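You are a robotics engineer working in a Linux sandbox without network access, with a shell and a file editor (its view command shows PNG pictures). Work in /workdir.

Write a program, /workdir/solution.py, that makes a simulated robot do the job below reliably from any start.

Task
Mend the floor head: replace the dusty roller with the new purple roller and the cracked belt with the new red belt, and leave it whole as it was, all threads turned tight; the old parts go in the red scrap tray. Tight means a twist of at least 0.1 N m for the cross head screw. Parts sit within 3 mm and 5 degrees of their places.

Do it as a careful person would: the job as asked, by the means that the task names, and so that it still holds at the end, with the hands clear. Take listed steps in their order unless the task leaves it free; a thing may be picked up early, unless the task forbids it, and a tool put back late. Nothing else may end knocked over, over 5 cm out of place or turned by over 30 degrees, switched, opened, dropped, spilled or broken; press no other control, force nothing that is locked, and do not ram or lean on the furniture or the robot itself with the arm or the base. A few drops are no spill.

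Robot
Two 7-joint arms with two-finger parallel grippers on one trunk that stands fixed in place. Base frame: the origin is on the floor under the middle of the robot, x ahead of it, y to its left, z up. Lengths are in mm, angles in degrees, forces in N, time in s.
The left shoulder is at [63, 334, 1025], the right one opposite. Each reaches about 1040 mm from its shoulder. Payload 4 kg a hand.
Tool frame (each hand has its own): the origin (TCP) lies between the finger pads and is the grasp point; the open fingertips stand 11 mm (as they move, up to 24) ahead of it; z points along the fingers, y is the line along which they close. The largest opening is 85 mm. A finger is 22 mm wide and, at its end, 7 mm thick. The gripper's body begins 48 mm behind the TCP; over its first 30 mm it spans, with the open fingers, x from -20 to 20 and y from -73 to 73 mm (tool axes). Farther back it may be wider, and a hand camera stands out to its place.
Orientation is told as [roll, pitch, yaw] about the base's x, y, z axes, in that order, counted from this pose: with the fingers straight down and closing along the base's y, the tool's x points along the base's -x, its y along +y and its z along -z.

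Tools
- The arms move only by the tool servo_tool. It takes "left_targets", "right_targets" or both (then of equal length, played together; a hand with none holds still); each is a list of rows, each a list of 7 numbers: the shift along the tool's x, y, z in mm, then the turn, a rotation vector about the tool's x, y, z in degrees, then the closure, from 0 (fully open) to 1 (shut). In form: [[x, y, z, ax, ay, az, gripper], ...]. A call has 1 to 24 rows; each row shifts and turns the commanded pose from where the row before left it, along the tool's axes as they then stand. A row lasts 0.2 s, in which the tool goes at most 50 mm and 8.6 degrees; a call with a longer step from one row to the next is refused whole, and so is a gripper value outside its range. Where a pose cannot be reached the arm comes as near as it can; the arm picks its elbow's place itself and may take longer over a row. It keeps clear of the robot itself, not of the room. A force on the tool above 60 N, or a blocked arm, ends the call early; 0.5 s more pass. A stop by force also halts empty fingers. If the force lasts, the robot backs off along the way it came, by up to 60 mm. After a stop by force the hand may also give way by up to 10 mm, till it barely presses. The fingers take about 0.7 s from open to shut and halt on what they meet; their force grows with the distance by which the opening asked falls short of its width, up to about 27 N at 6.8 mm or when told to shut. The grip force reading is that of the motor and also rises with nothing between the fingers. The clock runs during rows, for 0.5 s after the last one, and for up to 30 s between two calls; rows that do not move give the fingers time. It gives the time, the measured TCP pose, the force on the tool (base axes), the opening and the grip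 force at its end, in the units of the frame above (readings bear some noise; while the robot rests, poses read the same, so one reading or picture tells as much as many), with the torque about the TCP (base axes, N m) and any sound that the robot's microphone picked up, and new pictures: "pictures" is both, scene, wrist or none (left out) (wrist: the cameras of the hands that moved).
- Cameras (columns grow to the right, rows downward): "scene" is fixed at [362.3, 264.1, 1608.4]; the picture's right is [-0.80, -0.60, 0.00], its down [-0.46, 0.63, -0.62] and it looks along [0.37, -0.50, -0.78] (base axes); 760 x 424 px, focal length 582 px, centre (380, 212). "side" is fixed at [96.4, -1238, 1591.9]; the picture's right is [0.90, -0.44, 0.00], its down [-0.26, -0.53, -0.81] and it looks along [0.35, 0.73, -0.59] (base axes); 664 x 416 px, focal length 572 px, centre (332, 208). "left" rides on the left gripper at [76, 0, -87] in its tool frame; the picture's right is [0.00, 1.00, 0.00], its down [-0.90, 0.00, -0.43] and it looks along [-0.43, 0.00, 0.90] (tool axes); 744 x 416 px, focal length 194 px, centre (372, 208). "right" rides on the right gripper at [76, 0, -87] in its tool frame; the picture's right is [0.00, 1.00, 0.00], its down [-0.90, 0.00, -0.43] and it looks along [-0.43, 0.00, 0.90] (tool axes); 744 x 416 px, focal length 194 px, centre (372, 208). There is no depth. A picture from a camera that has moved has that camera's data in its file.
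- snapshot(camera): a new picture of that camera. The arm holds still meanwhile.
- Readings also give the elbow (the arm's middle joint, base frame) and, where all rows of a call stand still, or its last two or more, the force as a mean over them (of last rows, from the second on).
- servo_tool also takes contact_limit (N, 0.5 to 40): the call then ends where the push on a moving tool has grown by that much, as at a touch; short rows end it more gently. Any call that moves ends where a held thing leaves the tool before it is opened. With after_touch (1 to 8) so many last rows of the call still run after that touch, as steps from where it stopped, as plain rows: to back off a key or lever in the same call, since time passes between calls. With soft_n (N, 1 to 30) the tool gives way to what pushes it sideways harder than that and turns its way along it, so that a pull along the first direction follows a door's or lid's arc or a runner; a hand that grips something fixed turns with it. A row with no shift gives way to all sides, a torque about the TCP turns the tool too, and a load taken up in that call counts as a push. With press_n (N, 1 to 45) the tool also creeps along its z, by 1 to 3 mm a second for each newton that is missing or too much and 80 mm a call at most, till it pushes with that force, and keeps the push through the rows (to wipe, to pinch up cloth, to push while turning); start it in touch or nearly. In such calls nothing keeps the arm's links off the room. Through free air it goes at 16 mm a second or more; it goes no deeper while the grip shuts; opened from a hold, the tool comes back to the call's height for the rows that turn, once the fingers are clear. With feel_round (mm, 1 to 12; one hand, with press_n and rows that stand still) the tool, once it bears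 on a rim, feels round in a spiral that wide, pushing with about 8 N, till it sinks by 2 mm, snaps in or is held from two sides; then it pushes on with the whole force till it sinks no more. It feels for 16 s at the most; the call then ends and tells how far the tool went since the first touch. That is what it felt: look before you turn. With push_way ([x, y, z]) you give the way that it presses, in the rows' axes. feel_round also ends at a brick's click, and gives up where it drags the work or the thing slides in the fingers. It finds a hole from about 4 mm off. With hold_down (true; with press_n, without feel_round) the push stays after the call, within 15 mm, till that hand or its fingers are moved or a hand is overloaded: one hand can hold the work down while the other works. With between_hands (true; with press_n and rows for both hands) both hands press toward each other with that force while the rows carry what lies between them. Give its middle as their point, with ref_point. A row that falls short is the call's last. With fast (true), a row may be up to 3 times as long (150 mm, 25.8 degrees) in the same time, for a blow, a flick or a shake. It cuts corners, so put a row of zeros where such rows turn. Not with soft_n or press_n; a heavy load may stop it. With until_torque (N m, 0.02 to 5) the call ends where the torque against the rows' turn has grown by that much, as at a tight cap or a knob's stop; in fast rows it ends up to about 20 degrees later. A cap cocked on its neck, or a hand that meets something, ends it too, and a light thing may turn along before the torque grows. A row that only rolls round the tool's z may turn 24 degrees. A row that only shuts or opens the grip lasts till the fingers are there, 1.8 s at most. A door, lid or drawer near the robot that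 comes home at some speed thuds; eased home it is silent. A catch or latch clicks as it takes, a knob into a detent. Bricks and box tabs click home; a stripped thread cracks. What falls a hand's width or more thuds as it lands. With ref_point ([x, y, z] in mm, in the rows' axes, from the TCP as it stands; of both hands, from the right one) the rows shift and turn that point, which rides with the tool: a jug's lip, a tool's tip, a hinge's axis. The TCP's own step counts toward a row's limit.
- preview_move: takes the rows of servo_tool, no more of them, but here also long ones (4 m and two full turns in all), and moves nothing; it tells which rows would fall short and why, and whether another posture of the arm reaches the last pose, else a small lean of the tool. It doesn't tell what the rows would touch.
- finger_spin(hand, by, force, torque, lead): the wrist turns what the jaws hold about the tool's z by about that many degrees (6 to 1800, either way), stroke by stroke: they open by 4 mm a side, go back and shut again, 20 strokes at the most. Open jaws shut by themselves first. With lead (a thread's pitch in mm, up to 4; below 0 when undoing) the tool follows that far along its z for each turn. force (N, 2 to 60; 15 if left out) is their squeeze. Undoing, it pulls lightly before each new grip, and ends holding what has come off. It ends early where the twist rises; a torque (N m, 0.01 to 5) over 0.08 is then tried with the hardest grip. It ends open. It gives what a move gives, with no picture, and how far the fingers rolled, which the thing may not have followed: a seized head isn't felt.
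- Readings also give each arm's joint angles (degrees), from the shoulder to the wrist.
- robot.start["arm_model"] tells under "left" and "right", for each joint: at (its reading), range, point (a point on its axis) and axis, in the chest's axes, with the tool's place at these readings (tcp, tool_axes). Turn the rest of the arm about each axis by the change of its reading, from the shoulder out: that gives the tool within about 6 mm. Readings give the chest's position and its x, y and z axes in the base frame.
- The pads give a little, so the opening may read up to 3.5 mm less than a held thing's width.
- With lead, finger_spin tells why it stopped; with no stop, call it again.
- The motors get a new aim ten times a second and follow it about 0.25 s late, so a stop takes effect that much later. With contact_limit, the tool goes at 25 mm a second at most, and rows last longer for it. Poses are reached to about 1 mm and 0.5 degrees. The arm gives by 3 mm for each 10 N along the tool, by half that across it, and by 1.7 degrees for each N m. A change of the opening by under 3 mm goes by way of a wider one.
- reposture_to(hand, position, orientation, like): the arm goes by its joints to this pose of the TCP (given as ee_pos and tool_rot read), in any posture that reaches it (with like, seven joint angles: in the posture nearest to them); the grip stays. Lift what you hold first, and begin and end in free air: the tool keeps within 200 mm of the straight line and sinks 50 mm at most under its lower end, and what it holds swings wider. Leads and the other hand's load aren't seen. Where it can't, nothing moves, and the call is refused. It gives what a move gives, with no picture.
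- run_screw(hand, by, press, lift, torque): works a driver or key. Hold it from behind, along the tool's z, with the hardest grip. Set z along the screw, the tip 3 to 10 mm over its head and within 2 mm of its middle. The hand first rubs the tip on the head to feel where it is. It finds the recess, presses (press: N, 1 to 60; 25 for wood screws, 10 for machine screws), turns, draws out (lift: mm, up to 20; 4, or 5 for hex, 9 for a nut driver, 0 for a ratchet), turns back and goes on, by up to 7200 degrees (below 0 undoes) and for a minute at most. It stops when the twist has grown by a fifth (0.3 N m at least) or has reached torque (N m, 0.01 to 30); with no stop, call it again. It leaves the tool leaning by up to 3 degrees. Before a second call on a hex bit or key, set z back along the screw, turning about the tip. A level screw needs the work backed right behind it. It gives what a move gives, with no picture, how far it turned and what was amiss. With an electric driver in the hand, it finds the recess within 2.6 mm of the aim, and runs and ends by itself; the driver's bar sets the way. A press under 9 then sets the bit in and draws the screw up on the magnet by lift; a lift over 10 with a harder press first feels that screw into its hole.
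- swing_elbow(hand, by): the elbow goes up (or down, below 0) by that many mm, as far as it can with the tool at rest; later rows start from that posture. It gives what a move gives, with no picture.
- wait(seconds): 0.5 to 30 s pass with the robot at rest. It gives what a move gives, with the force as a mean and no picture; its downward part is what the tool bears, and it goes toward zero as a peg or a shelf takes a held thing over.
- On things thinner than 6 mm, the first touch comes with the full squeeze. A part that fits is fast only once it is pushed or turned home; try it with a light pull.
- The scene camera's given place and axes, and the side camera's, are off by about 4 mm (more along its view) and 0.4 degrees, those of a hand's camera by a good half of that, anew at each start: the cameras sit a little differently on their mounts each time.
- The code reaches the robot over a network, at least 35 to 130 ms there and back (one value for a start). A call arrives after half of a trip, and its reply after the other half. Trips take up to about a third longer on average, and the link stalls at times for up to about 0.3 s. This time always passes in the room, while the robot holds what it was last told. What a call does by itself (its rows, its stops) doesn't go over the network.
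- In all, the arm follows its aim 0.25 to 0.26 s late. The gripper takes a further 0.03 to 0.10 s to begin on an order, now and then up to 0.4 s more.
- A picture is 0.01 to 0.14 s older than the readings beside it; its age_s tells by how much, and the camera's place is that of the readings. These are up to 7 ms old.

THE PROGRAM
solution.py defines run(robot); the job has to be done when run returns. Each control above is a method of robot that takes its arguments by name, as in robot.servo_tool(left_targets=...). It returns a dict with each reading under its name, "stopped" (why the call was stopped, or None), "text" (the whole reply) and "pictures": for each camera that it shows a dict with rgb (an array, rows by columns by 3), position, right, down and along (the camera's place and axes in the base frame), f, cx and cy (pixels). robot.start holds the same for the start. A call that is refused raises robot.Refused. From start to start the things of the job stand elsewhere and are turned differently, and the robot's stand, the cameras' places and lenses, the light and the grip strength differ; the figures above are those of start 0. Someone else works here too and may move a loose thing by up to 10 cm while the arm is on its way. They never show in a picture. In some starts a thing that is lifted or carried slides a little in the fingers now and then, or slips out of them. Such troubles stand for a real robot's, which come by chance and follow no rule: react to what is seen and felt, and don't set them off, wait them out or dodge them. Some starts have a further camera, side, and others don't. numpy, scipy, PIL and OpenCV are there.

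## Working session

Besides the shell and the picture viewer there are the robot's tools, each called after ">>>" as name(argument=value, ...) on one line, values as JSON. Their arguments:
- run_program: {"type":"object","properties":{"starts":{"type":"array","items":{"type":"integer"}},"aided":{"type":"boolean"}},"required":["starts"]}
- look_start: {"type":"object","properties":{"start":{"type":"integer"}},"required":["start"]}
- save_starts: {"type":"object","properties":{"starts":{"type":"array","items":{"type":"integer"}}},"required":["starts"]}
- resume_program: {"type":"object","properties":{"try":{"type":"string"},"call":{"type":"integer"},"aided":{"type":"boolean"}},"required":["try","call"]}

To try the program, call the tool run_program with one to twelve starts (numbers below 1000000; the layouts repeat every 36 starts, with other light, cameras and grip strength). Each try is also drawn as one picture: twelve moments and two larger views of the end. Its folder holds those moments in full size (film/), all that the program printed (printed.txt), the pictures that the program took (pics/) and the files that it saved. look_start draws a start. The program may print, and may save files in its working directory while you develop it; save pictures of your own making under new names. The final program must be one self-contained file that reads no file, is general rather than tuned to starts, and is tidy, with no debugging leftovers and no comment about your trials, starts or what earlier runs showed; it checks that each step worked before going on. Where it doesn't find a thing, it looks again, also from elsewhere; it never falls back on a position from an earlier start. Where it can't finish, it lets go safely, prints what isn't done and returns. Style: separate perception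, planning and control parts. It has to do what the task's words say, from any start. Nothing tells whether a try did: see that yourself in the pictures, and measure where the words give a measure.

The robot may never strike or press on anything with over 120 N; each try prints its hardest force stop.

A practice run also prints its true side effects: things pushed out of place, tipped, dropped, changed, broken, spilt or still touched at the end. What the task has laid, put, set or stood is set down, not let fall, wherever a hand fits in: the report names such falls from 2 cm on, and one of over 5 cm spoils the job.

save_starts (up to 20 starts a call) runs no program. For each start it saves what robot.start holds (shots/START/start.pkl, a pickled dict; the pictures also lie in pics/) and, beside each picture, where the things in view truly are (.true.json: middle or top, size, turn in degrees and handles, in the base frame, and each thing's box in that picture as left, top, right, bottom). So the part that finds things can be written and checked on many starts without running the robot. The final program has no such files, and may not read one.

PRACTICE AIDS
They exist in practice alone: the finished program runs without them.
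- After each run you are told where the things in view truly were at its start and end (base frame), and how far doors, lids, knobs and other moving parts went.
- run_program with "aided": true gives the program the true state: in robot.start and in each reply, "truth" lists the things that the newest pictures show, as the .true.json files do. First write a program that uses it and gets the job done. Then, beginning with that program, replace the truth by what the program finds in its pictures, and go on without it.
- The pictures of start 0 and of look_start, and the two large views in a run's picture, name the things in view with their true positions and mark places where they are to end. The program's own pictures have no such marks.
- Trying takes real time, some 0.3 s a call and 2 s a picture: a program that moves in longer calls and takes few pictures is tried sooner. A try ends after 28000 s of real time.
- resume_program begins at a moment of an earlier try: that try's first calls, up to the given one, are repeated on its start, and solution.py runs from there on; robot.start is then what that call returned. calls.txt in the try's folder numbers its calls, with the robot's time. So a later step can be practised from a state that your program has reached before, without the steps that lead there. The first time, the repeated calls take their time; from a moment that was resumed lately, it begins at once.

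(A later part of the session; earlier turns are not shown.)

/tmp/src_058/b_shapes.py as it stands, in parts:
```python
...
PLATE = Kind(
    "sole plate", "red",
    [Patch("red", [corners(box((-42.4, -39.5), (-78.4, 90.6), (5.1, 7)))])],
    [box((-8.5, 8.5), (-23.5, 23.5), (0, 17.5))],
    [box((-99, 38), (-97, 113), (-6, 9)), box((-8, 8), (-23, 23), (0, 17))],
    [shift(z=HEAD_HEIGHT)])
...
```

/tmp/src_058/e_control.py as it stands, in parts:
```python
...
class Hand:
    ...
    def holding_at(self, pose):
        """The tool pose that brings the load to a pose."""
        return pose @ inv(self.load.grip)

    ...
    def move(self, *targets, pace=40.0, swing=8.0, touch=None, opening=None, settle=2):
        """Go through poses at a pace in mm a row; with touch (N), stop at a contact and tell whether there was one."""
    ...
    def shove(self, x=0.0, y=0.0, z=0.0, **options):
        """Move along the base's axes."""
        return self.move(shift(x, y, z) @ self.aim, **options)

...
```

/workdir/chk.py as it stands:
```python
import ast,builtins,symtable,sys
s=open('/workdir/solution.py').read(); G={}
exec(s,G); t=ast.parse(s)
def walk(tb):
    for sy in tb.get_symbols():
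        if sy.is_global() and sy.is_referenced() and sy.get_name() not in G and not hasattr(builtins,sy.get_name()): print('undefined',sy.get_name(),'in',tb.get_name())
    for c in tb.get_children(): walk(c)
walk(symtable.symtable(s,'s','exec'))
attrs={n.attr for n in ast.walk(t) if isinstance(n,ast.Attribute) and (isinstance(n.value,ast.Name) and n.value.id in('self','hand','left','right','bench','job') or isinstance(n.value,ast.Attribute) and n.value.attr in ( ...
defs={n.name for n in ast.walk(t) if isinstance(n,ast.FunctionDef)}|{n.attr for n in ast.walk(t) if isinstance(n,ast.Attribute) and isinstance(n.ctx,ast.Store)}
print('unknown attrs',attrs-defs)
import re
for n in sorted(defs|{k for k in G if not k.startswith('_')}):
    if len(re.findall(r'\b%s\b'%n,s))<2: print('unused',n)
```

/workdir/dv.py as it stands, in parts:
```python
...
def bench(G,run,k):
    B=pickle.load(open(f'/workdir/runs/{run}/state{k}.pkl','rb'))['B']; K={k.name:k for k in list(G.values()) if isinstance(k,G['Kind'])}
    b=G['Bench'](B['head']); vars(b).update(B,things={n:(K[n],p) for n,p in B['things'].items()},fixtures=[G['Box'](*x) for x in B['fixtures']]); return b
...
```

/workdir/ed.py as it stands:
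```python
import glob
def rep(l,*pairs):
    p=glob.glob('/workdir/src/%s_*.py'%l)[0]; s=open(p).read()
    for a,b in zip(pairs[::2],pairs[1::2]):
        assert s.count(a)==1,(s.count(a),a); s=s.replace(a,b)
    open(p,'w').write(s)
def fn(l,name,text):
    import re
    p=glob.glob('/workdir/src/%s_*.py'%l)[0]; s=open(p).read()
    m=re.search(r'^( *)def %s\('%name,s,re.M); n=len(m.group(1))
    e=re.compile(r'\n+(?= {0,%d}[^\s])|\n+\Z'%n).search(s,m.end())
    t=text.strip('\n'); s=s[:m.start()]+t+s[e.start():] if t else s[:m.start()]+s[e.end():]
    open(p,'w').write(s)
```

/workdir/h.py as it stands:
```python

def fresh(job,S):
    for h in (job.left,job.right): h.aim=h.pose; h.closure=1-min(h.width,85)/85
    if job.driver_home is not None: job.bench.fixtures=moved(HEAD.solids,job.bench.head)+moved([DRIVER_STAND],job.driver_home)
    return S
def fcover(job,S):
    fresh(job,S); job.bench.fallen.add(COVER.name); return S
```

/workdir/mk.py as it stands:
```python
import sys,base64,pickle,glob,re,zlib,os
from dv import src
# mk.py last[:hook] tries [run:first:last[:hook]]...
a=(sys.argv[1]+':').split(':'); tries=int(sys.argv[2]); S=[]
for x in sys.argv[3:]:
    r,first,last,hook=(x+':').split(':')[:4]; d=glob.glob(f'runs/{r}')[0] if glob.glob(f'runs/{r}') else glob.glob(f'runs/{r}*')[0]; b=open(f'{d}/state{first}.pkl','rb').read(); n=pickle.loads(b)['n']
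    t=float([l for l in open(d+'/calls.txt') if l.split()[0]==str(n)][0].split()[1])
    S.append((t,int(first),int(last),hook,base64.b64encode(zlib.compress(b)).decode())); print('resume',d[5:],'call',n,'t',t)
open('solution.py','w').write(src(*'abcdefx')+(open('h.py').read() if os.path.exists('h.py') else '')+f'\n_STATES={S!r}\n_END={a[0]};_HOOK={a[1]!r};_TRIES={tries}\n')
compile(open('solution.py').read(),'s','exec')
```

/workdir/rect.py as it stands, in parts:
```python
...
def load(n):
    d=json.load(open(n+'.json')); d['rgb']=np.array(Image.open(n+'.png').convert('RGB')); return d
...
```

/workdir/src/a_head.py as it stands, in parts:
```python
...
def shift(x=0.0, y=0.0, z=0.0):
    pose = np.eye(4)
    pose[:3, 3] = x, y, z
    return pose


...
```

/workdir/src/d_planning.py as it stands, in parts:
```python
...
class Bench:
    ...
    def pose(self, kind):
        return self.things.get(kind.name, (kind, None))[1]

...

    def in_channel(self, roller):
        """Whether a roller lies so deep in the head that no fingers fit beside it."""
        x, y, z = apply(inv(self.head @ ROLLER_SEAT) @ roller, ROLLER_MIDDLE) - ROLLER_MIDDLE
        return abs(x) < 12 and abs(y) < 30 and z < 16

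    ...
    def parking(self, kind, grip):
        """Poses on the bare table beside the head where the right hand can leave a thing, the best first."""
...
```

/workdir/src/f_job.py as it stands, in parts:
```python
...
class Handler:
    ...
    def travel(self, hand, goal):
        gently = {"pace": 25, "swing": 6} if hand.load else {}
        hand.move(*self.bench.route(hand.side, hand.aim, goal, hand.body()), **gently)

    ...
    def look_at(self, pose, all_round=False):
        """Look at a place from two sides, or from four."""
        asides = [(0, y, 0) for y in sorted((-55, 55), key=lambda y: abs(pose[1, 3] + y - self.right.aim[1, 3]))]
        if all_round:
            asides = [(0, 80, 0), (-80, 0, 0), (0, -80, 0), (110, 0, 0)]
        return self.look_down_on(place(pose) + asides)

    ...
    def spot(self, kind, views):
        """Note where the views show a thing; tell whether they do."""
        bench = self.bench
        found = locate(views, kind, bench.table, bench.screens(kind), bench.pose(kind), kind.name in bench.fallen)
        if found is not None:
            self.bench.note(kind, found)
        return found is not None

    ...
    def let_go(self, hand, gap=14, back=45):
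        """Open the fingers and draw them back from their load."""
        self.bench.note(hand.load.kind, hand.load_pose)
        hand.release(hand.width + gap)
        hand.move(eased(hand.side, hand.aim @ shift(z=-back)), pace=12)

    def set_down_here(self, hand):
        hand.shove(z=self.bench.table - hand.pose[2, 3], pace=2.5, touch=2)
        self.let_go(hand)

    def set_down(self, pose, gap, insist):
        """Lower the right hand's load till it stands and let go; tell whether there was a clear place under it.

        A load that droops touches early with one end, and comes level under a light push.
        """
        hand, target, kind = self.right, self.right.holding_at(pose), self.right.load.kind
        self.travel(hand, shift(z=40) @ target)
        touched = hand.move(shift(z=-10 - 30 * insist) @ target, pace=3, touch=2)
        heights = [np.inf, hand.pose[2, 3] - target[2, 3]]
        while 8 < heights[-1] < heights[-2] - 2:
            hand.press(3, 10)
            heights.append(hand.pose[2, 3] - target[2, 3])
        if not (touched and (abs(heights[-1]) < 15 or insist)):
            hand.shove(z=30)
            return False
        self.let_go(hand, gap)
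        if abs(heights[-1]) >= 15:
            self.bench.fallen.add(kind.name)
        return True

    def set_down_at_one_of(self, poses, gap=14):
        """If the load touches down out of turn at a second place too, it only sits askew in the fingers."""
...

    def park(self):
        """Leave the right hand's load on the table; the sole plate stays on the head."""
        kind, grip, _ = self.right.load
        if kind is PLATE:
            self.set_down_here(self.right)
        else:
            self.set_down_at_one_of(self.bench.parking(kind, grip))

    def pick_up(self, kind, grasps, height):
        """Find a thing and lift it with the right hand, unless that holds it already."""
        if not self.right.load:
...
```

```bash
cd /workdir && python - <<'E'
from ed import *
fn('f','set_down','''    def set_down(self, pose, gap, insist):
        """Lower the right hand's load till it stands and let go; tell whether there was a clear place under it."""
        hand, target, kind = self.right, self.right.holding_at(pose), self.right.load.kind
        self.travel(hand, shift(z=40) @ target)
        touched = hand.move(shift(z=-10 - 30 * insist) @ target, pace=3, touch=2)
        as_planned = abs(hand.pose[2, 3] - target[2, 3]) < 15
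        if not (touched and (as_planned or insist)):
            hand.shove(z=30)
            return False
        self.let_go(hand, gap)
        if not as_planned:
            self.bench.fallen.add(kind.name)
        return True
''')
fn('f','park','''    def park(self):
        """Leave the right hand's load on the table, after a look at what lies there. The sole plate stays on the head."""
        kind, grip, _ = self.right.load
        if kind is PLATE:
            self.set_down_here(self.right)
            return
        for other in self.bench.beside_head():
            self.spot(other, self.look_at(self.bench.pose(other)))
        self.set_down_at_one_of(self.bench.parking(kind, grip))
''')
rep('d','''    def in_channel(self, roller):''','''    def beside_head(self):
        """The things that lie where others are laid aside."""
        return [kind for kind, pose in self.things.values() if (inv(self.head) @ pose)[1, 3] > 150]

    def in_channel(self, roller):''')
E
python mk.py 14 7; python chk.py | grep -v "in top"
```

```text
unknown attrs set()
unused fcover
```

>>> run_program(starts=[57,58,59,64,65,66,67,68,69,71,53,52], aided=true)

```text
start 57: the program ran to its end; ended at 858 s after 443 calls; force stops 0; side effects: none; picture: runs/064_start57/film.png
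truly, at the start (base frame, mm): purple roller middle [552.0, -248.0, 743.0], turned -90.0 degrees; red belt middle [617.0, -486.0, 733.0], turned 106.0 degrees; yellow belt cover middle [685.0, -146.0, 767.0], turned -90.0 degrees; grey sole plate middle [685.0, -263.0, 786.0], turned -90.0 degrees; cross head screw middle [693.0, -188.0, 781.0], turned -90.0 degrees; cross head screw middle [741.0, -205.0, 781.0], turned -90.0 degrees; dusty roller middle [647.0, -253.0, 760.0], turned -90.0 degrees; scrap top [658.0, -570.0, 724.0], turned -90.0 degrees; red scrap tray middle [658.0, -570.0, 732.0], turned -90.0 degrees; electric cross screwdriver middle [829.0, -460.0, 879.0], turned -90.0 degrees; yellow bristle strip middle [610.0, -725.0, 785.0], turned -90.0 degrees; way bar (green end pushed in: it drives in; red: o middle [834.0, -460.0, 828.0], slid to -5.0 (shut -5.0, open 5.0); green bristle strip middle [660.0, -725.0, 785.0], turned -90.0 degrees; electric cross screwdriver shaft middle [828.0, -460.0, 775.0], turned to 0.0 degrees (shut 0.0, open 360.0); green bristle strip middle [710.0, -725.0, 785.0], turned -90.0 degrees; yellow bristle strip middle [760.0, -725.0, 785.0], turned -90.0 degrees
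truly, at the end (base frame, mm): purple roller middle [647.0, -254.0, 760.0], turned -90.0 degrees; red belt middle [676.0, -149.0, 760.0], turned -89.0 degrees; yellow belt cover middle [685.0, -146.0, 767.0], turned -90.0 degrees; grey sole plate middle [685.0, -264.0, 786.0], turned -90.0 degrees; cross head screw middle [693.0, -188.0, 781.0], turned 36.0 degrees; cross head screw middle [741.0, -205.0, 781.0], turned -57.0 degrees; dusty roller middle [658.0, -585.0, 742.0], turned -179.0 degrees; cracked belt middle [660.0, -546.0, 737.0], turned -89.0 degrees; scrap top [658.0, -569.0, 724.0], turned -90.0 degrees; blue mailer right front ear middle [477.0, 461.0, 721.0], turned to -0.0 degrees (shut 90.0, open 0.0); blue mailer right wall top middle [560.0, 415.0, 721.0], turned to 0.0 degrees (shut 90.0, open 0.0); blue mailer right inner wall middle [560.0, 381.0, 721.0], turned to 0.0 degrees (shut 90.0, open 0.0); blue mailer right outer wall middle [560.0, 450.0, 721.0], turned to -0.0 degrees (shut 90.0, open 0.0); electric cross screwdriver middle [830.0, -463.0, 879.0], turned -88.0 degrees; red scrap tray middle [658.0, -569.0, 732.0], turned -90.0 degrees; yellow bristle strip middle [610.0, -725.0, 785.0], turned -90.0 degrees
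truly, parts that move: way bar (green end pushed in: it drives in; red: o slides from -5 (shut) to 5 (open) mm: -5 at the start, -5 to 5 on the way, 5 at the end; electric cross screwdriver shaft turns from 0 (shut) to 360 (open) degrees: 0 at the start, 0 to 11158.4 on the way, 3890.1 at the end; blue mailer right front ear turns from 90 (shut) to 0 (open) degrees: -0 at the start, -0 to -0 on the way, -0 at the end; blue mailer right wall top turns from 90 (shut) to 0 (open) degrees: 0 at the start, 0 to 0 on the way, 0 at the end; blue mailer right inner wall turns from 90 (shut) to 0 (open) degrees: 0 at the start, 0 to 0 on the way, 0 at the end; blue mailer right outer wall turns from 90 (shut) to 0 (open) degrees: -0 at the start, -0 to -0 on the way, -0 at the end; blue mailer front wall turns from 90 (shut) to 0 (open) degrees: 0 at the start, 0 to 0 on the way, 0 at the end; blue mailer right back ear turns from 90 (shut) to 0 (open) degrees: 0 at the start, 0 to 0 on the way, 0 at the end
ok 0

start 58: the program ran to its end; ended at 780 s after 406 calls; force stops 0; side effects: none; picture: runs/064_start58/film.png
truly, at the start (base frame, mm): purple roller middle [552.0, -248.0, 743.0], turned -90.0 degrees; red belt middle [567.0, -397.0, 733.0], turned -68.0 degrees; yellow belt cover middle [685.0, -146.0, 767.0], turned -90.0 degrees; grey sole plate middle [685.0, -263.0, 786.0], turned -90.0 degrees; cross head screw middle [693.0, -188.0, 781.0], turned -90.0 degrees; cross head screw middle [741.0, -205.0, 781.0], turned -90.0 degrees; cross head screw middle [741.0, -340.0, 781.0], turned -90.0 degrees; dusty roller middle [647.0, -253.0, 760.0], turned -90.0 degrees; scrap top [658.0, -570.0, 724.0], turned -90.0 degrees;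 red scrap tray middle [658.0, -570.0, 732.0], turned -90.0 degrees; electric cross screwdriver middle [829.0, -460.0, 879.0], turned -90.0 degrees; yellow bristle strip middle [610.0, -725.0, 785.0], turned -90.0 degrees
truly, at the end (base frame, mm): purple roller middle [647.0, -253.0, 760.0], turned -90.0 degrees; red belt middle [676.0, -149.0, 760.0], turned -89.0 degrees; yellow belt cover middle [685.0, -145.0, 767.0], turned -90.0 degrees; grey sole plate middle [685.0, -263.0, 786.0], turned -90.0 degrees; cross head screw middle [693.0, -188.0, 781.0], turned 171.0 degrees; cross head screw middle [741.0, -205.0, 781.0], turned -32.0 degrees; cross head screw middle [741.0, -340.0, 781.0], turned -180.0 degrees; dusty roller middle [661.0, -584.0, 742.0], turned -179.0 degrees; cracked belt middle [659.0, -543.0, 737.0], turned -89.0 degrees; scrap top [658.0, -569.0, 724.0], turned -90.0 degrees; blue mailer right front ear middle [476.0, 461.0, 721.0], turned to -0.0 degrees (shut 90.0, open 0.0); blue mailer right wall top middle [560.0, 415.0, 721.0], turned to 0.0 degrees (shut 90.0, open 0.0); blue mailer right inner wall middle [560.0, 381.0, 721.0], turned to 0.0 degrees (shut 90.0, open 0.0); blue mailer right outer wall middle [560.0, 450.0, 721.0], turned to -0.0 degrees (shut 90.0, open 0.0); electric cross screwdriver middle [831.0, -457.0, 879.0], turned -90.0 degrees; red scrap tray middle [658.0, -569.0, 732.0], turned -90.0 degrees
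truly, parts that move: blue mailer right front ear turns from 90 (shut) to 0 (open) degrees: -0 at the start, -0 to -0 on the way, -0 at the end; blue mailer right wall top turns from 90 (shut) to 0 (open) degrees: 0 at the start, 0 to 0 on the way, 0 at the end; blue mailer right inner wall turns from 90 (shut) to 0 (open) degrees: 0 at the start, 0 to 0 on the way, 0 at the end; blue mailer right outer wall turns from 90 (shut) to 0 (open) degrees: -0 at the start, -0 to -0 on the way, -0 at the end; blue mailer front wall turns from 90 (shut) to 0 (open) degrees: 0 at the start, 0 to 0 on the way, 0 at the end; blue mailer right back ear turns from 90 (shut) to 0 (open) degrees: 0 at the start, 0 to 0 on the way, 0 at the end; way bar (green end pushed in: it drives in; red: o slides from -5 (shut) to 5 (open) mm: -5 at the start, -5 to 5 on the way, 5 at the end; electric cross screwdriver shaft turns from 0 (shut) to 360 (open) degrees: 0 at the start, 0 to 11219.3 on the way, 4000.9 at the end
ok 0

start 59: the program ran to its end; ended at 978 s after 467 calls; force stops 0; side effects: none; picture: runs/064_start59/film.png
truly, at the start (base frame, mm): purple roller middle [552.0, -248.0, 743.0], turned -90.0 degrees; red belt middle [583.0, -389.0, 724.0], turned -51.0 degrees; yellow belt cover middle [685.0, -146.0, 767.0], turned -90.0 degrees; grey sole plate middle [685.0, -263.0, 786.0], turned -90.0 degrees; cross head screw middle [693.0, -188.0, 781.0], turned -90.0 degrees; dusty roller middle [647.0, -253.0, 760.0], turned -90.0 degrees; scrap top [658.0, -570.0, 724.0], turned -90.0 degrees; red scrap tray middle [658.0, -570.0, 732.0], turned -90.0 degrees; yellow bristle strip middle [610.0, -725.0, 785.0], turned -90.0 degrees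; electric cross screwdriver middle [829.0, -460.0, 879.0], turned -90.0 degrees; green bristle strip middle [660.0, -725.0, 785.0], turned -90.0 degrees; way bar (green end pushed in: it drives in; red: o middle [834.0, -460.0, 828.0], slid to -5.0 (shut -5.0, open 5.0); green bristle strip middle [710.0, -725.0, 785.0], turned -90.0 degrees; electric cross screwdriver shaft middle [828.0, -460.0, 775.0], turned to 0.0 degrees (shut 0.0, open 360.0); yellow bristle strip middle [760.0, -725.0, 785.0], turned -90.0 degrees
truly, at the end (base frame, mm): purple roller middle [647.0, -253.0, 760.0], turned -90.0 degrees; red belt middle [676.0, -149.0, 760.0], turned 90.0 degrees; yellow belt cover middle [685.0, -146.0, 767.0], turned -90.0 degrees; grey sole plate middle [685.0, -263.0, 786.0], turned -90.0 degrees; cross head screw middle [693.0, -188.0, 781.0], turned -98.0 degrees; dusty roller middle [657.0, -585.0, 742.0], turned 0.0 degrees; cracked belt middle [658.0, -544.0, 737.0], turned -90.0 degrees; scrap top [658.0, -571.0, 724.0], turned -90.0 degrees; blue mailer right front ear middle [477.0, 461.0, 721.0], turned to -0.0 degrees (shut 90.0, open 0.0); blue mailer right wall top middle [560.0, 415.0, 721.0], turned to 0.0 degrees (shut 90.0, open 0.0); blue mailer right inner wall middle [560.0, 381.0, 721.0], turned to 0.0 degrees (shut 90.0, open 0.0); blue mailer right outer wall middle [560.0, 450.0, 721.0], turned to -0.0 degrees (shut 90.0, open 0.0); electric cross screwdriver middle [825.0, -458.0, 879.0], turned -90.0 degrees; red scrap tray middle [658.0, -571.0, 732.0], turned -90.0 degrees; yellow bristle strip middle [610.0, -725.0, 785.0], turned -90.0 degrees; blue mailer front wall middle [475.0, 580.0, 721.0], turned to 0.0 degrees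 (shut 90.0, open 0.0)
truly, parts that move: way bar (green end pushed in: it drives in; red: o slides from -5 (shut) to 5 (open) mm: -5 at the start, -5 to 5 on the way, 5 at the end; electric cross screwdriver shaft turns from 0 (shut) to 360 (open) degrees: 0 at the start, 0 to 11949.1 on the way, 4793.7 at the end; blue mailer right front ear turns from 90 (shut) to 0 (open) degrees: -0 at the start, -0 to -0 on the way, -0 at the end; blue mailer right wall top turns from 90 (shut) to 0 (open) degrees: 0 at the start, 0 to 0 on the way, 0 at the end; blue mailer right inner wall turns from 90 (shut) to 0 (open) degrees: 0 at the start, 0 to 0 on the way, 0 at the end; blue mailer right outer wall turns from 90 (shut) to 0 (open) degrees: -0 at the start, -0 to -0 on the way, -0 at the end; blue mailer front wall turns from 90 (shut) to 0 (open) degrees: 0 at the start, 0 to 0 on the way, 0 at the end
ok 0

start 64: the program ran to its end; ended at 910 s after 453 calls; force stops 0; side effects: none; picture: runs/064_start64/film.png
truly, at the start (base frame, mm): purple roller middle [552.0, -298.0, 743.0], turned -90.0 degrees; red belt middle [584.0, -485.0, 741.0], turned -90.0 degrees; yellow belt cover middle [685.0, -196.0, 767.0], turned -90.0 degrees; grey sole plate middle [685.0, -313.0, 786.0], turned -90.0 degrees; cross head screw middle [693.0, -238.0, 781.0], turned -90.0 degrees; cross head screw middle [741.0, -255.0, 781.0], turned -90.0 degrees; dusty roller middle [647.0, -303.0, 760.0], turned -90.0 degrees; scrap top [658.0, -620.0, 724.0], turned -90.0 degrees; yellow bristle strip middle [610.0, -775.0, 785.0], turned -90.0 degrees; red scrap tray middle [658.0, -620.0, 732.0], turned -90.0 degrees; electric cross screwdriver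 middle [829.0, -510.0, 879.0], turned -90.0 degrees; green bristle strip middle [660.0, -775.0, 785.0], turned -90.0 degrees; address label middle [713.0, 200.0, 795.0], turned -90.0 degrees
truly, at the end (base frame, mm): purple roller middle [647.0, -304.0, 760.0], turned -90.0 degrees; red belt middle [676.0, -199.0, 760.0], turned -90.0 degrees; yellow belt cover middle [685.0, -196.0, 767.0], turned -90.0 degrees; grey sole plate middle [685.0, -314.0, 786.0], turned -90.0 degrees; cross head screw middle [693.0, -238.0, 781.0], turned -61.0 degrees; cross head screw middle [741.0, -255.0, 781.0], turned -56.0 degrees; dusty roller middle [659.0, -639.0, 742.0], turned -179.0 degrees; cracked belt middle [665.0, -582.0, 737.0], turned -90.0 degrees; scrap top [659.0, -617.0, 724.0], turned -90.0 degrees; blue mailer right front ear middle [477.0, 411.0, 721.0], turned to -0.0 degrees (shut 90.0, open 0.0); blue mailer right outer wall middle [560.0, 400.0, 721.0], turned to -0.0 degrees (shut 90.0, open 0.0); blue mailer right wall top middle [560.0, 365.0, 721.0], turned to 0.0 degrees (shut 90.0, open 0.0); blue mailer front wall middle [475.0, 530.0, 721.0], turned to 0.0 degrees (shut 90.0, open 0.0); blue mailer right inner wall middle [560.0, 331.0, 721.0], turned to 0.0 degrees (shut 90.0, open 0.0); electric cross screwdriver middle [829.0, -510.0, 879.0], turned -90.0 degrees; blue mailer middle [560.0, 530.0, 721.0], turned -90.0 degrees
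truly, parts that move: blue mailer right front ear turns from 90 (shut) to 0 (open) degrees: -0 at the start, -0 to -0 on the way, -0 at the end; blue mailer right outer wall turns from 90 (shut) to 0 (open) degrees: -0 at the start, -0 to -0 on the way, -0 at the end; blue mailer right wall top turns from 90 (shut) to 0 (open) degrees: 0 at the start, 0 to 0 on the way, 0 at the end; blue mailer front wall turns from 90 (shut) to 0 (open) degrees: 0 at the start, 0 to 0 on the way, 0 at the end; blue mailer right inner wall turns from 90 (shut) to 0 (open) degrees: 0 at the start, 0 to 0 on the way, 0 at the end; blue mailer right back ear turns from 90 (shut) to 0 (open) degrees: 0 at the start, 0 to 0 on the way, 0 at the end; way bar (green end pushed in: it drives in; red: o slides from -5 (shut) to 5 (open) mm: -5 at the start, -5 to 5 on the way, 5 at the end; electric cross screwdriver shaft turns from 0 (shut) to 360 (open) degrees: 0 at the start, 0 to 11785.8 on the way, 4617.2 at the end
ok 0

start 65: the program ran to its end; ended at 790 s after 406 calls; force stops 0; side effects: none; picture: runs/064_start65/film.png
truly, at the start (base frame, mm): purple roller middle [552.0, -248.0, 743.0], turned -90.0 degrees; red belt middle [584.0, -435.0, 741.0], turned -90.0 degrees; yellow belt cover middle [685.0, -146.0, 767.0], turned -90.0 degrees; grey sole plate middle [685.0, -263.0, 786.0], turned -90.0 degrees; cross head screw middle [693.0, -188.0, 781.0], turned -90.0 degrees; cross head screw middle [693.0, -354.0, 781.0], turned -90.0 degrees; cross head screw middle [741.0, -205.0, 781.0], turned -90.0 degrees; cross head screw middle [741.0, -340.0, 781.0], turned -90.0 degrees; dusty roller middle [647.0, -253.0, 760.0], turned -90.0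 degrees; scrap top [658.0, -570.0, 724.0], turned -90.0 degrees; electric cross screwdriver middle [829.0, -460.0, 879.0], turned -90.0 degrees; red scrap tray middle [658.0, -570.0, 732.0], turned -90.0 degrees; way bar (green end pushed in: it drives in; red: o middle [834.0, -460.0, 828.0], slid to -5.0 (shut -5.0, open 5.0); yellow bristle strip middle [610.0, -725.0, 785.0], turned -90.0 degrees; address label middle [713.0, 250.0, 795.0], turned -90.0 degrees; green bristle strip middle [660.0, -725.0, 785.0], turned -90.0 degrees
truly, at the end (base frame, mm): purple roller middle [647.0, -254.0, 760.0], turned -90.0 degrees; red belt middle [676.0, -149.0, 760.0], turned -89.0 degrees; yellow belt cover middle [685.0, -147.0, 767.0], turned -90.0 degrees; grey sole plate middle [685.0, -263.0, 786.0], turned -90.0 degrees; cross head screw middle [693.0, -188.0, 781.0], turned 107.0 degrees; cross head screw middle [693.0, -354.0, 781.0], turned -137.0 degrees; cross head screw middle [741.0, -205.0, 781.0], turned -176.0 degrees; cross head screw middle [741.0, -340.0, 781.0], turned 179.0 degrees; dusty roller middle [661.0, -593.0, 742.0], turned -179.0 degrees; cracked belt middle [662.0, -541.0, 737.0], turned -89.0 degrees; scrap top [658.0, -569.0, 724.0], turned -90.0 degrees; blue mailer right front ear middle [477.0, 461.0, 721.0], turned to -0.0 degrees (shut 90.0, open 0.0); blue mailer right wall top middle [560.0, 415.0, 721.0], turned to 0.0 degrees (shut 90.0, open 0.0); blue mailer right inner wall middle [560.0, 381.0, 721.0], turned to 0.0 degrees (shut 90.0, open 0.0); blue mailer right outer wall middle [560.0, 450.0, 721.0], turned to -0.0 degrees (shut 90.0, open 0.0); electric cross screwdriver middle [829.0, -461.0, 879.0], turned -90.0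 degrees
truly, parts that move: way bar (green end pushed in: it drives in; red: o slides from -5 (shut) to 5 (open) mm: -5 at the start, -5 to 5 on the way, 5 at the end; blue mailer right front ear turns from 90 (shut) to 0 (open) degrees: -0 at the start, -0 to -0 on the way, -0 at the end; blue mailer right wall top turns from 90 (shut) to 0 (open) degrees: 0 at the start, 0 to 0 on the way, 0 at the end; blue mailer right inner wall turns from 90 (shut) to 0 (open) degrees: 0 at the start, 0 to 0 on the way, 0 at the end; blue mailer right outer wall turns from 90 (shut) to 0 (open) degrees: -0 at the start, -0 to -0 on the way, -0 at the end; electric cross screwdriver shaft turns from 0 (shut) to 360 (open) degrees: 0 at the start, -0.1 to 12133.2 on the way, 4976.9 at the end; blue mailer front wall turns from 90 (shut) to 0 (open) degrees: 0 at the start, 0 to 0 on the way, 0 at the end
ok 0

start 66: the program ran to its end; ended at 888 s after 446 calls; force stops 0; side effects: none; picture: runs/064_start66/film.png
truly, at the start (base frame, mm): purple roller middle [552.0, -298.0, 743.0], turned -90.0 degrees; red belt middle [584.0, -485.0, 741.0], turned -90.0 degrees; yellow belt cover middle [685.0, -196.0, 767.0], turned -90.0 degrees; grey sole plate middle [685.0, -313.0, 786.0], turned -90.0 degrees; cross head screw middle [693.0, -238.0, 781.0], turned -90.0 degrees; cross head screw middle [741.0, -255.0, 781.0], turned -90.0 degrees; dusty roller middle [647.0, -303.0, 760.0], turned -90.0 degrees; scrap top [658.0, -620.0, 724.0], turned -90.0 degrees; electric cross screwdriver middle [829.0, -510.0, 879.0], turned -90.0 degrees; red scrap tray middle [658.0, -620.0, 732.0], turned -90.0 degrees; yellow bristle strip middle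 [610.0, -775.0, 785.0], turned -90.0 degrees; green bristle strip middle [660.0, -775.0, 785.0], turned -90.0 degrees; green bristle strip middle [710.0, -775.0, 785.0], turned -90.0 degrees; yellow bristle strip middle [760.0, -775.0, 785.0], turned -90.0 degrees; address label middle [713.0, 200.0, 795.0], turned -90.0 degrees
truly, at the end (base frame, mm): purple roller middle [647.0, -304.0, 760.0], turned -90.0 degrees; red belt middle [675.0, -199.0, 760.0], turned -89.0 degrees; yellow belt cover middle [685.0, -196.0, 767.0], turned -90.0 degrees; grey sole plate middle [685.0, -314.0, 786.0], turned -90.0 degrees; cross head screw middle [693.0, -238.0, 781.0], turned -27.0 degrees; cross head screw middle [741.0, -255.0, 781.0], turned -15.0 degrees; dusty roller middle [661.0, -633.0, 742.0], turned 0.0 degrees; cracked belt middle [660.0, -594.0, 737.0], turned -89.0 degrees; scrap top [658.0, -621.0, 724.0], turned -90.0 degrees; blue mailer right front ear middle [477.0, 411.0, 721.0], turned to -0.0 degrees (shut 90.0, open 0.0); blue mailer right outer wall middle [560.0, 400.0, 721.0], turned to -0.0 degrees (shut 90.0, open 0.0); blue mailer right wall top middle [560.0, 365.0, 721.0], turned to 0.0 degrees (shut 90.0, open 0.0); blue mailer front wall middle [475.0, 530.0, 721.0], turned to 0.0 degrees (shut 90.0, open 0.0); blue mailer right inner wall middle [560.0, 331.0, 721.0], turned to 0.0 degrees (shut 90.0, open 0.0); electric cross screwdriver middle [828.0, -508.0, 879.0], turned -89.0 degrees; blue mailer middle [560.0, 530.0, 721.0], turned -90.0 degrees
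truly, parts that move: blue mailer right front ear turns from 90 (shut) to 0 (open) degrees: -0 at the start, -0 to -0 on the way, -0 at the end; blue mailer right outer wall turns from 90 (shut) to 0 (open) degrees: -0 at the start, -0 to -0 on the way, -0 at the end; blue mailer right wall top turns from 90 (shut) to 0 (open) degrees: 0 at the start, 0 to 0 on the way, 0 at the end; blue mailer front wall turns from 90 (shut) to 0 (open) degrees: 0 at the start, 0 to 0 on the way, 0 at the end; blue mailer right inner wall turns from 90 (shut) to 0 (open) degrees: 0 at the start, 0 to 0 on the way, 0 at the end; way bar (green end pushed in: it drives in; red: o slides from -5 (shut) to 5 (open) mm: -5 at the start, -5 to 5 on the way, 5 at the end; electric cross screwdriver shaft turns from 0 (shut) to 360 (open) degrees: 0 at the start, 0 to 11728.5 on the way, 4560.7 at the end; blue mailer right back ear turns from 90 (shut) to 0 (open) degrees: 0 at the start, 0 to 0 on the way, 0 at the end
ok 0

start 67: the program ran to its end; ended at 892 s after 458 calls; force stops 0; side effects: none; picture: runs/064_start67/film.png
truly, at the start (base frame, mm): purple roller middle [552.0, -248.0, 743.0], turned -90.0 degrees; red belt middle [584.0, -435.0, 741.0], turned -90.0 degrees; yellow belt cover middle [685.0, -146.0, 767.0], turned -90.0 degrees; grey sole plate middle [685.0, -263.0, 786.0], turned -90.0 degrees; dusty roller middle [647.0, -253.0, 760.0], turned -90.0 degrees; scrap top [658.0, -570.0, 724.0], turned -90.0 degrees; yellow bristle strip middle [610.0, -725.0, 785.0], turned -90.0 degrees; green bristle strip middle [660.0, -725.0, 785.0], turned -90.0 degrees; red scrap tray middle [658.0, -570.0, 732.0], turned -90.0 degrees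; green bristle strip middle [710.0, -725.0, 785.0], turned -90.0 degrees; electric cross screwdriver middle [829.0, -460.0, 879.0], turned -90.0 degrees; yellow bristle strip middle [760.0, -725.0, 785.0], turned -90.0 degrees
truly, at the end (base frame, mm): purple roller middle [647.0, -254.0, 760.0], turned -90.0 degrees; red belt middle [676.0, -149.0, 760.0], turned -90.0 degrees; yellow belt cover middle [685.0, -146.0, 767.0], turned -90.0 degrees; grey sole plate middle [685.0, -263.0, 786.0], turned -90.0 degrees; cross head screw middle [693.0, -188.0, 781.0], turned -112.0 degrees; dusty roller middle [658.0, -593.0, 742.0], turned -180.0 degrees; cracked belt middle [660.0, -546.0, 737.0], turned -89.0 degrees; scrap top [658.0, -569.0, 724.0], turned -90.0 degrees; blue mailer right front ear middle [477.0, 461.0, 721.0], turned to -0.0 degrees (shut 90.0, open 0.0); blue mailer right wall top middle [560.0, 415.0, 721.0], turned to 0.0 degrees (shut 90.0, open 0.0); blue mailer right inner wall middle [560.0, 381.0, 721.0], turned to 0.0 degrees (shut 90.0, open 0.0); blue mailer right outer wall middle [560.0, 450.0, 721.0], turned to -0.0 degrees (shut 90.0, open 0.0); electric cross screwdriver middle [830.0, -461.0, 879.0], turned -90.0 degrees; red scrap tray middle [658.0, -569.0, 732.0], turned -90.0 degrees; yellow bristle strip middle [610.0, -725.0, 785.0], turned -90.0 degrees; blue mailer front wall middle [475.0, 580.0, 721.0], turned to 0.0 degrees (shut 90.0, open 0.0)
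truly, parts that move: blue mailer right front ear turns from 90 (shut) to 0 (open) degrees: -0 at the start, -0 to -0 on the way, -0 at the end; blue mailer right wall top turns from 90 (shut) to 0 (open) degrees: 0 at the start, 0 to 0 on the way, 0 at the end; blue mailer right inner wall turns from 90 (shut) to 0 (open) degrees: 0 at the start, 0 to 0 on the way, 0 at the end; blue mailer right outer wall turns from 90 (shut) to 0 (open) degrees: -0 at the start, -0 to -0 on the way, -0 at the end; blue mailer front wall turns from 90 (shut) to 0 (open) degrees: 0 at the start, 0 to 0 on the way, 0 at the end; way bar (green end pushed in: it drives in; red: o slides from -5 (shut) to 5 (open) mm: -5 at the start, -5 to 5 on the way, 5 at the end; electric cross screwdriver shaft turns from 0 (shut) to 360 (open) degrees: 0 at the start, 0 to 11673.8 on the way, 4564 at the end; blue mailer right back ear turns from 90 (shut) to 0 (open) degrees: 0 at the start, 0 to 0 on the way, 0 at the end
ok 1

start 68: the program ran to its end; ended at 776 s after 407 calls; force stops 0; side effects: none; picture: runs/064_start68/film.png
truly, at the start (base frame, mm): purple roller middle [552.0, -248.0, 743.0], turned -90.0 degrees; red belt middle [584.0, -435.0, 741.0], turned -90.0 degrees; yellow belt cover middle [685.0, -146.0, 767.0], turned -90.0 degrees; grey sole plate middle [685.0, -263.0, 786.0], turned -90.0 degrees; cross head screw middle [693.0, -188.0, 781.0], turned -90.0 degrees; cross head screw middle [741.0, -205.0, 781.0], turned -90.0 degrees; dusty roller middle [647.0, -253.0, 760.0], turned -90.0 degrees; scrap top [658.0, -570.0, 724.0], turned -90.0 degrees; red scrap tray middle [658.0, -570.0, 732.0], turned -90.0 degrees; electric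 cross screwdriver middle [829.0, -460.0, 879.0], turned -90.0 degrees; way bar (green end pushed in: it drives in; red: o middle [834.0, -460.0, 828.0], slid to -5.0 (shut -5.0, open 5.0); yellow bristle strip middle [610.0, -725.0, 785.0], turned -90.0 degrees; green bristle strip middle [660.0, -725.0, 785.0], turned -90.0 degrees; green bristle strip middle [710.0, -725.0, 785.0], turned -90.0 degrees
truly, at the end (base frame, mm): purple roller middle [647.0, -254.0, 760.0], turned -90.0 degrees; red belt middle [675.0, -149.0, 760.0], turned -90.0 degrees; yellow belt cover middle [685.0, -146.0, 767.0], turned -90.0 degrees; grey sole plate middle [685.0, -263.0, 786.0], turned -90.0 degrees; cross head screw middle [693.0, -188.0, 781.0], turned 97.0 degrees; dusty roller middle [659.0, -592.0, 742.0], turned -180.0 degrees; cracked belt middle [656.0, -541.0, 737.0], turned -90.0 degrees; scrap top [658.0, -569.0, 724.0], turned -90.0 degrees; blue mailer right front ear middle [477.0, 461.0, 721.0], turned to -0.0 degrees (shut 90.0, open 0.0); blue mailer right wall top middle [560.0, 415.0, 721.0], turned to 0.0 degrees (shut 90.0, open 0.0); blue mailer right inner wall middle [560.0, 381.0, 721.0], turned to 0.0 degrees (shut 90.0, open 0.0); blue mailer right outer wall middle [560.0, 450.0, 721.0], turned to -0.0 degrees (shut 90.0, open 0.0); electric cross screwdriver middle [830.0, -459.0, 879.0], turned -89.0 degrees; red scrap tray middle [658.0, -569.0, 732.0], turned -90.0 degrees; yellow bristle strip middle [610.0, -725.0, 785.0], turned -90.0 degrees; blue mailer front wall middle [475.0, 580.0, 721.0], turned to 0.0 degrees (shut 90.0, open 0.0)
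truly, parts that move: way bar (green end pushed in: it drives in; red: o slides from -5 (shut) to 5 (open) mm: -5 at the start, -5 to 5 on the way, 5 at the end; blue mailer right front ear turns from 90 (shut) to 0 (open) degrees: -0 at the start, -0 to -0 on the way, -0 at the end; blue mailer right wall top turns from 90 (shut) to 0 (open) degrees: 0 at the start, 0 to 0 on the way, 0 at the end; blue mailer right inner wall turns from 90 (shut) to 0 (open) degrees: 0 at the start, 0 to 0 on the way, 0 at the end; blue mailer right outer wall turns from 90 (shut) to 0 (open) degrees: -0 at the start, -0 to -0 on the way, -0 at the end; blue mailer front wall turns from 90 (shut) to 0 (open) degrees: 0 at the start, 0 to 0 on the way, 0 at the end; electric cross screwdriver shaft turns from 0 (shut) to 360 (open) degrees: 0 at the start, 0 to 12023.9 on the way, 4961.3 at the end
ok 0

start 69: the program ran to its end; ended at 863 s after 444 calls; force stops 0; side effects: none; picture: runs/064_start69/film.png
truly, at the start (base frame, mm): purple roller middle [552.0, -248.0, 743.0], turned -90.0 degrees; red belt middle [527.0, -448.0, 733.0], turned 8.0 degrees; yellow belt cover middle [685.0, -146.0, 767.0], turned -90.0 degrees; grey sole plate middle [685.0, -263.0, 786.0], turned -90.0 degrees; cross head screw middle [693.0, -188.0, 781.0], turned -90.0 degrees; cross head screw middle [741.0, -205.0, 781.0], turned -90.0 degrees; dusty roller middle [647.0, -253.0, 760.0], turned -90.0 degrees; scrap top [658.0, -570.0, 724.0], turned -90.0 degrees; yellow bristle strip middle [610.0, -725.0, 785.0], turned -90.0 degrees; red scrap tray middle [658.0, -570.0, 732.0], turned -90.0 degrees; green bristle strip middle [660.0, -725.0, 785.0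], turned -90.0 degrees; electric cross screwdriver middle [829.0, -460.0, 879.0], turned -90.0 degrees; green bristle strip middle [710.0, -725.0, 785.0], turned -90.0 degrees; way bar (green end pushed in: it drives in; red: o middle [834.0, -460.0, 828.0], slid to -5.0 (shut -5.0, open 5.0); yellow bristle strip middle [760.0, -725.0, 785.0], turned -90.0 degrees; electric cross screwdriver shaft middle [828.0, -460.0, 775.0], turned to 0.0 degrees (shut 0.0, open 360.0)
truly, at the end (base frame, mm): purple roller middle [647.0, -253.0, 760.0], turned -90.0 degrees; red belt middle [676.0, -148.0, 760.0], turned -89.0 degrees; yellow belt cover middle [685.0, -146.0, 767.0], turned -90.0 degrees; grey sole plate middle [685.0, -263.0, 786.0], turned -90.0 degrees; cross head screw middle [693.0, -188.0, 781.0], turned 56.0 degrees; cross head screw middle [741.0, -205.0, 781.0], turned -35.0 degrees; dusty roller middle [659.0, -592.0, 742.0], turned -179.0 degrees; cracked belt middle [660.0, -544.0, 737.0], turned -89.0 degrees; scrap top [658.0, -569.0, 724.0], turned -90.0 degrees; blue mailer right front ear middle [476.0, 461.0, 721.0], turned to -0.0 degrees (shut 90.0, open 0.0); blue mailer right inner wall middle [560.0, 381.0, 721.0], turned to 0.0 degrees (shut 90.0, open 0.0); blue mailer right wall top middle [560.0, 415.0, 721.0], turned to 0.0 degrees (shut 90.0, open 0.0); blue mailer right outer wall middle [560.0, 450.0, 721.0], turned to -0.0 degrees (shut 90.0, open 0.0); electric cross screwdriver middle [829.0, -462.0, 879.0], turned -90.0 degrees; red scrap tray middle [658.0, -569.0, 732.0], turned -90.0 degrees; yellow bristle strip middle [610.0, -725.0, 785.0], turned -90.0 degrees
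truly, parts that move: way bar (green end pushed in: it drives in; red: o slides from -5 (shut) to 5 (open) mm: -5 at the start, -5 to 5 on the way, 5 at the end; electric cross screwdriver shaft turns from 0 (shut) to 360 (open) degrees: 0 at the start, 0 to 11722.4 on the way, 4686.8 at the end; blue mailer right front ear turns from 90 (shut) to 0 (open) degrees: -0 at the start, -0 to -0 on the way, -0 at the end; blue mailer right wall top turns from 90 (shut) to 0 (open) degrees: 0 at the start, 0 to 0 on the way, 0 at the end; blue mailer right inner wall turns from 90 (shut) to 0 (open) degrees: 0 at the start, 0 to 0 on the way, 0 at the end; blue mailer right outer wall turns from 90 (shut) to 0 (open) degrees: -0 at the start, -0 to -0 on the way, -0 at the end; blue mailer front wall turns from 90 (shut) to 0 (open) degrees: 0 at the start, 0 to 0 on the way, 0 at the end; blue mailer right back ear turns from 90 (shut) to 0 (open) degrees: 0 at the start, 0 to 0 on the way, 0 at the end
ok 0

start 71: the program ran to its end; ended at 863 s after 447 calls; force stops 0; side effects: none; picture: runs/064_start71/film.png
truly, at the start (base frame, mm): purple roller middle [552.0, -248.0, 743.0], turned -90.0 degrees; red belt middle [584.0, -435.0, 741.0], turned -90.0 degrees; yellow belt cover middle [685.0, -146.0, 767.0], turned -90.0 degrees; grey sole plate middle [685.0, -263.0, 786.0], turned -90.0 degrees; cross head screw middle [693.0, -188.0, 781.0], turned -90.0 degrees; cross head screw middle [741.0, -205.0, 781.0], turned -90.0 degrees; dusty roller middle [647.0, -253.0, 760.0], turned -90.0 degrees; scrap top [658.0, -570.0, 724.0], turned -90.0 degrees; electric cross screwdriver middle [829.0, -460.0, 879.0], turned -90.0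 degrees; way bar (green end pushed in: it drives in; red: o middle [834.0, -460.0, 828.0], slid to -5.0 (shut -5.0, open 5.0); red scrap tray middle [658.0, -570.0, 732.0], turned -90.0 degrees; yellow bristle strip middle [610.0, -725.0, 785.0], turned -90.0 degrees
truly, at the end (base frame, mm): purple roller middle [647.0, -254.0, 760.0], turned -90.0 degrees; red belt middle [676.0, -149.0, 760.0], turned -89.0 degrees; yellow belt cover middle [685.0, -146.0, 767.0], turned -90.0 degrees; grey sole plate middle [685.0, -263.0, 786.0], turned -90.0 degrees; cross head screw middle [693.0, -188.0, 781.0], turned -41.0 degrees; cross head screw middle [741.0, -205.0, 781.0], turned -81.0 degrees; dusty roller middle [655.0, -583.0, 742.0], turned -180.0 degrees; cracked belt middle [656.0, -542.0, 737.0], turned -90.0 degrees; scrap top [658.0, -570.0, 724.0], turned -90.0 degrees; blue mailer right front ear middle [477.0, 461.0, 721.0], turned to -0.0 degrees (shut 90.0, open 0.0); blue mailer right inner wall middle [560.0, 381.0, 721.0], turned to 0.0 degrees (shut 90.0, open 0.0); blue mailer right wall top middle [560.0, 415.0, 721.0], turned to 0.0 degrees (shut 90.0, open 0.0); blue mailer right outer wall middle [560.0, 450.0, 721.0], turned to -0.0 degrees (shut 90.0, open 0.0); electric cross screwdriver middle [828.0, -462.0, 879.0], turned -90.0 degrees; red scrap tray middle [658.0, -570.0, 732.0], turned -90.0 degrees; yellow bristle strip middle [610.0, -725.0, 785.0], turned -90.0 degrees
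truly, parts that move: way bar (green end pushed in: it drives in; red: o slides from -5 (shut) to 5 (open) mm: -5 at the start, -5 to 5 on the way, 5 at the end; blue mailer right front ear turns from 90 (shut) to 0 (open) degrees: -0 at the start, -0 to -0 on the way, -0 at the end; blue mailer right wall top turns from 90 (shut) to 0 (open) degrees: 0 at the start, 0 to 0 on the way, 0 at the end; blue mailer right inner wall turns from 90 (shut) to 0 (open) degrees: 0 at the start, 0 to 0 on the way, 0 at the end; blue mailer right outer wall turns from 90 (shut) to 0 (open) degrees: -0 at the start, -0 to -0 on the way, -0 at the end; blue mailer front wall turns from 90 (shut) to 0 (open) degrees: 0 at the start, 0 to 0 on the way, 0 at the end; blue mailer right back ear turns from 90 (shut) to 0 (open) degrees: 0 at the start, 0 to 0 on the way, 0 at the end; electric cross screwdriver shaft turns from 0 (shut) to 360 (open) degrees: 0 at the start, 0 to 11627.7 on the way, 4607.2 at the end
ok 2

start 53: the program ran to its end; ended at 969 s after 472 calls; force stops 0; side effects: none; picture: runs/064_start53/film.png
truly, at the start (base frame, mm): purple roller middle [552.0, -248.0, 743.0], turned -90.0 degrees; red belt middle [593.0, -390.0, 724.0], turned -122.0 degrees; yellow belt cover middle [685.0, -146.0, 767.0], turned -90.0 degrees; grey sole plate middle [685.0, -263.0, 786.0], turned -90.0 degrees; cross head screw middle [693.0, -188.0, 781.0], turned -90.0 degrees; cross head screw middle [693.0, -354.0, 781.0], turned -90.0 degrees; cross head screw middle [741.0, -205.0, 781.0], turned -90.0 degrees; dusty roller middle [647.0, -253.0, 760.0], turned -90.0 degrees; scrap top [658.0, -570.0, 724.0], turned -90.0 degrees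; red scrap tray middle [658.0, -570.0, 732.0], turned -90.0 degrees; electric cross screwdriver middle [829.0, -460.0, 879.0], turned -90.0 degrees; yellow bristle strip middle [610.0, -725.0, 785.0], turned -90.0 degrees
truly, at the end (base frame, mm): purple roller middle [647.0, -253.0, 760.0], turned -90.0 degrees; red belt middle [676.0, -149.0, 760.0], turned 90.0 degrees; yellow belt cover middle [685.0, -146.0, 767.0], turned -90.0 degrees; grey sole plate middle [685.0, -263.0, 786.0], turned -90.0 degrees; cross head screw middle [693.0, -188.0, 781.0], turned -143.0 degrees; cross head screw middle [693.0, -354.0, 781.0], turned -114.0 degrees; cross head screw middle [741.0, -205.0, 781.0], turned -18.0 degrees; dusty roller middle [661.0, -591.0, 742.0], turned -178.0 degrees; cracked belt middle [660.0, -543.0, 737.0], turned -89.0 degrees; scrap top [658.0, -569.0, 724.0], turned -90.0 degrees; blue mailer right front ear middle [476.0, 461.0, 721.0], turned to -0.0 degrees (shut 90.0, open 0.0); blue mailer right wall top middle [560.0, 415.0, 721.0], turned to 0.0 degrees (shut 90.0, open 0.0); blue mailer right inner wall middle [560.0, 381.0, 721.0], turned to 0.0 degrees (shut 90.0, open 0.0); blue mailer right outer wall middle [560.0, 450.0, 721.0], turned to -0.0 degrees (shut 90.0, open 0.0); electric cross screwdriver middle [826.0, -460.0, 879.0], turned -90.0 degrees; red scrap tray middle [658.0, -569.0, 732.0], turned -90.0 degrees
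truly, parts that move: blue mailer right front ear turns from 90 (shut) to 0 (open) degrees: -0 at the start, -0 to -0 on the way, -0 at the end; blue mailer right wall top turns from 90 (shut) to 0 (open) degrees: 0 at the start, 0 to 0 on the way, 0 at the end; blue mailer right inner wall turns from 90 (shut) to 0 (open) degrees: 0 at the start, 0 to 0 on the way, 0 at the end; blue mailer right outer wall turns from 90 (shut) to 0 (open) degrees: -0 at the start, -0 to -0 on the way, -0 at the end; blue mailer front wall turns from 90 (shut) to 0 (open) degrees: 0 at the start, 0 to 0 on the way, 0 at the end; blue mailer right back ear turns from 90 (shut) to 0 (open) degrees: 0 at the start, 0 to 0 on the way, 0 at the end; way bar (green end pushed in: it drives in; red: o slides from -5 (shut) to 5 (open) mm: -5 at the start, -5 to 5 on the way, 5 at the end; electric cross screwdriver shaft turns from 0 (shut) to 360 (open) degrees: 0 at the start, 0 to 11798.3 on the way, 4722.2 at the end
ok 1

start 52: the program ran to its end; ended at 975 s after 482 calls; force stops 0; side effects: none; picture: runs/064_start52/film.png
truly, at the start (base frame, mm): purple roller middle [552.0, -248.0, 743.0], turned -90.0 degrees; red belt middle [827.0, -327.0, 724.0], turned 52.0 degrees; yellow belt cover middle [685.0, -146.0, 767.0], turned -90.0 degrees; grey sole plate middle [685.0, -263.0, 786.0], turned -90.0 degrees; cross head screw middle [693.0, -188.0, 781.0], turned -90.0 degrees; cross head screw middle [741.0, -205.0, 781.0], turned -90.0 degrees; dusty roller middle [647.0, -253.0, 760.0], turned -90.0 degrees; scrap top [658.0, -570.0, 724.0], turned -90.0 degrees; red scrap tray middle [658.0, -570.0, 732.0], turned -90.0 degrees; yellow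 bristle strip middle [610.0, -725.0, 785.0], turned -90.0 degrees; electric cross screwdriver middle [829.0, -460.0, 879.0], turned -90.0 degrees; green bristle strip middle [660.0, -725.0, 785.0], turned -90.0 degrees; way bar (green end pushed in: it drives in; red: o middle [834.0, -460.0, 828.0], slid to -5.0 (shut -5.0, open 5.0)
truly, at the end (base frame, mm): purple roller middle [647.0, -254.0, 760.0], turned -90.0 degrees; red belt middle [676.0, -148.0, 760.0], turned 91.0 degrees; yellow belt cover middle [685.0, -146.0, 767.0], turned -90.0 degrees; grey sole plate middle [685.0, -264.0, 786.0], turned -90.0 degrees; cross head screw middle [693.0, -188.0, 781.0], turned -140.0 degrees; cross head screw middle [741.0, -205.0, 781.0], turned -178.0 degrees; dusty roller middle [657.0, -585.0, 742.0], turned 0.0 degrees; cracked belt middle [659.0, -547.0, 737.0], turned -90.0 degrees; scrap top [658.0, -571.0, 724.0], turned -90.0 degrees; blue mailer right front ear middle [477.0, 461.0, 721.0], turned to -0.0 degrees (shut 90.0, open 0.0); blue mailer right wall top middle [560.0, 415.0, 721.0], turned to 0.0 degrees (shut 90.0, open 0.0); blue mailer right inner wall middle [560.0, 381.0, 721.0], turned to 0.0 degrees (shut 90.0, open 0.0); blue mailer right outer wall middle [560.0, 450.0, 721.0], turned to -0.0 degrees (shut 90.0, open 0.0); electric cross screwdriver middle [825.0, -463.0, 879.0], turned -89.0 degrees; red scrap tray middle [658.0, -571.0, 732.0], turned -90.0 degrees; yellow bristle strip middle [610.0, -725.0, 785.0], turned -90.0 degrees
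truly, parts that move: way bar (green end pushed in: it drives in; red: o slides from -5 (shut) to 5 (open) mm: -5 at the start, -5 to 5 on the way, 5 at the end; blue mailer right front ear turns from 90 (shut) to 0 (open) degrees: -0 at the start, -0 to -0 on the way, -0 at the end; blue mailer right wall top turns from 90 (shut) to 0 (open) degrees: 0 at the start, 0 to 0 on the way, 0 at the end; blue mailer right inner wall turns from 90 (shut) to 0 (open) degrees: 0 at the start, 0 to 0 on the way, 0 at the end; blue mailer right outer wall turns from 90 (shut) to 0 (open) degrees: -0 at the start, -0 to -0 on the way, -0 at the end; blue mailer front wall turns from 90 (shut) to 0 (open) degrees: 0 at the start, 0 to 0 on the way, 0 at the end; blue mailer right back ear turns from 90 (shut) to 0 (open) degrees: 0 at the start, 0 to 0 on the way, 0 at the end; electric cross screwdriver shaft turns from 0 (shut) to 360 (open) degrees: 0 at the start, 0 to 12229.2 on the way, 3662.6 at the end
ok 1
```

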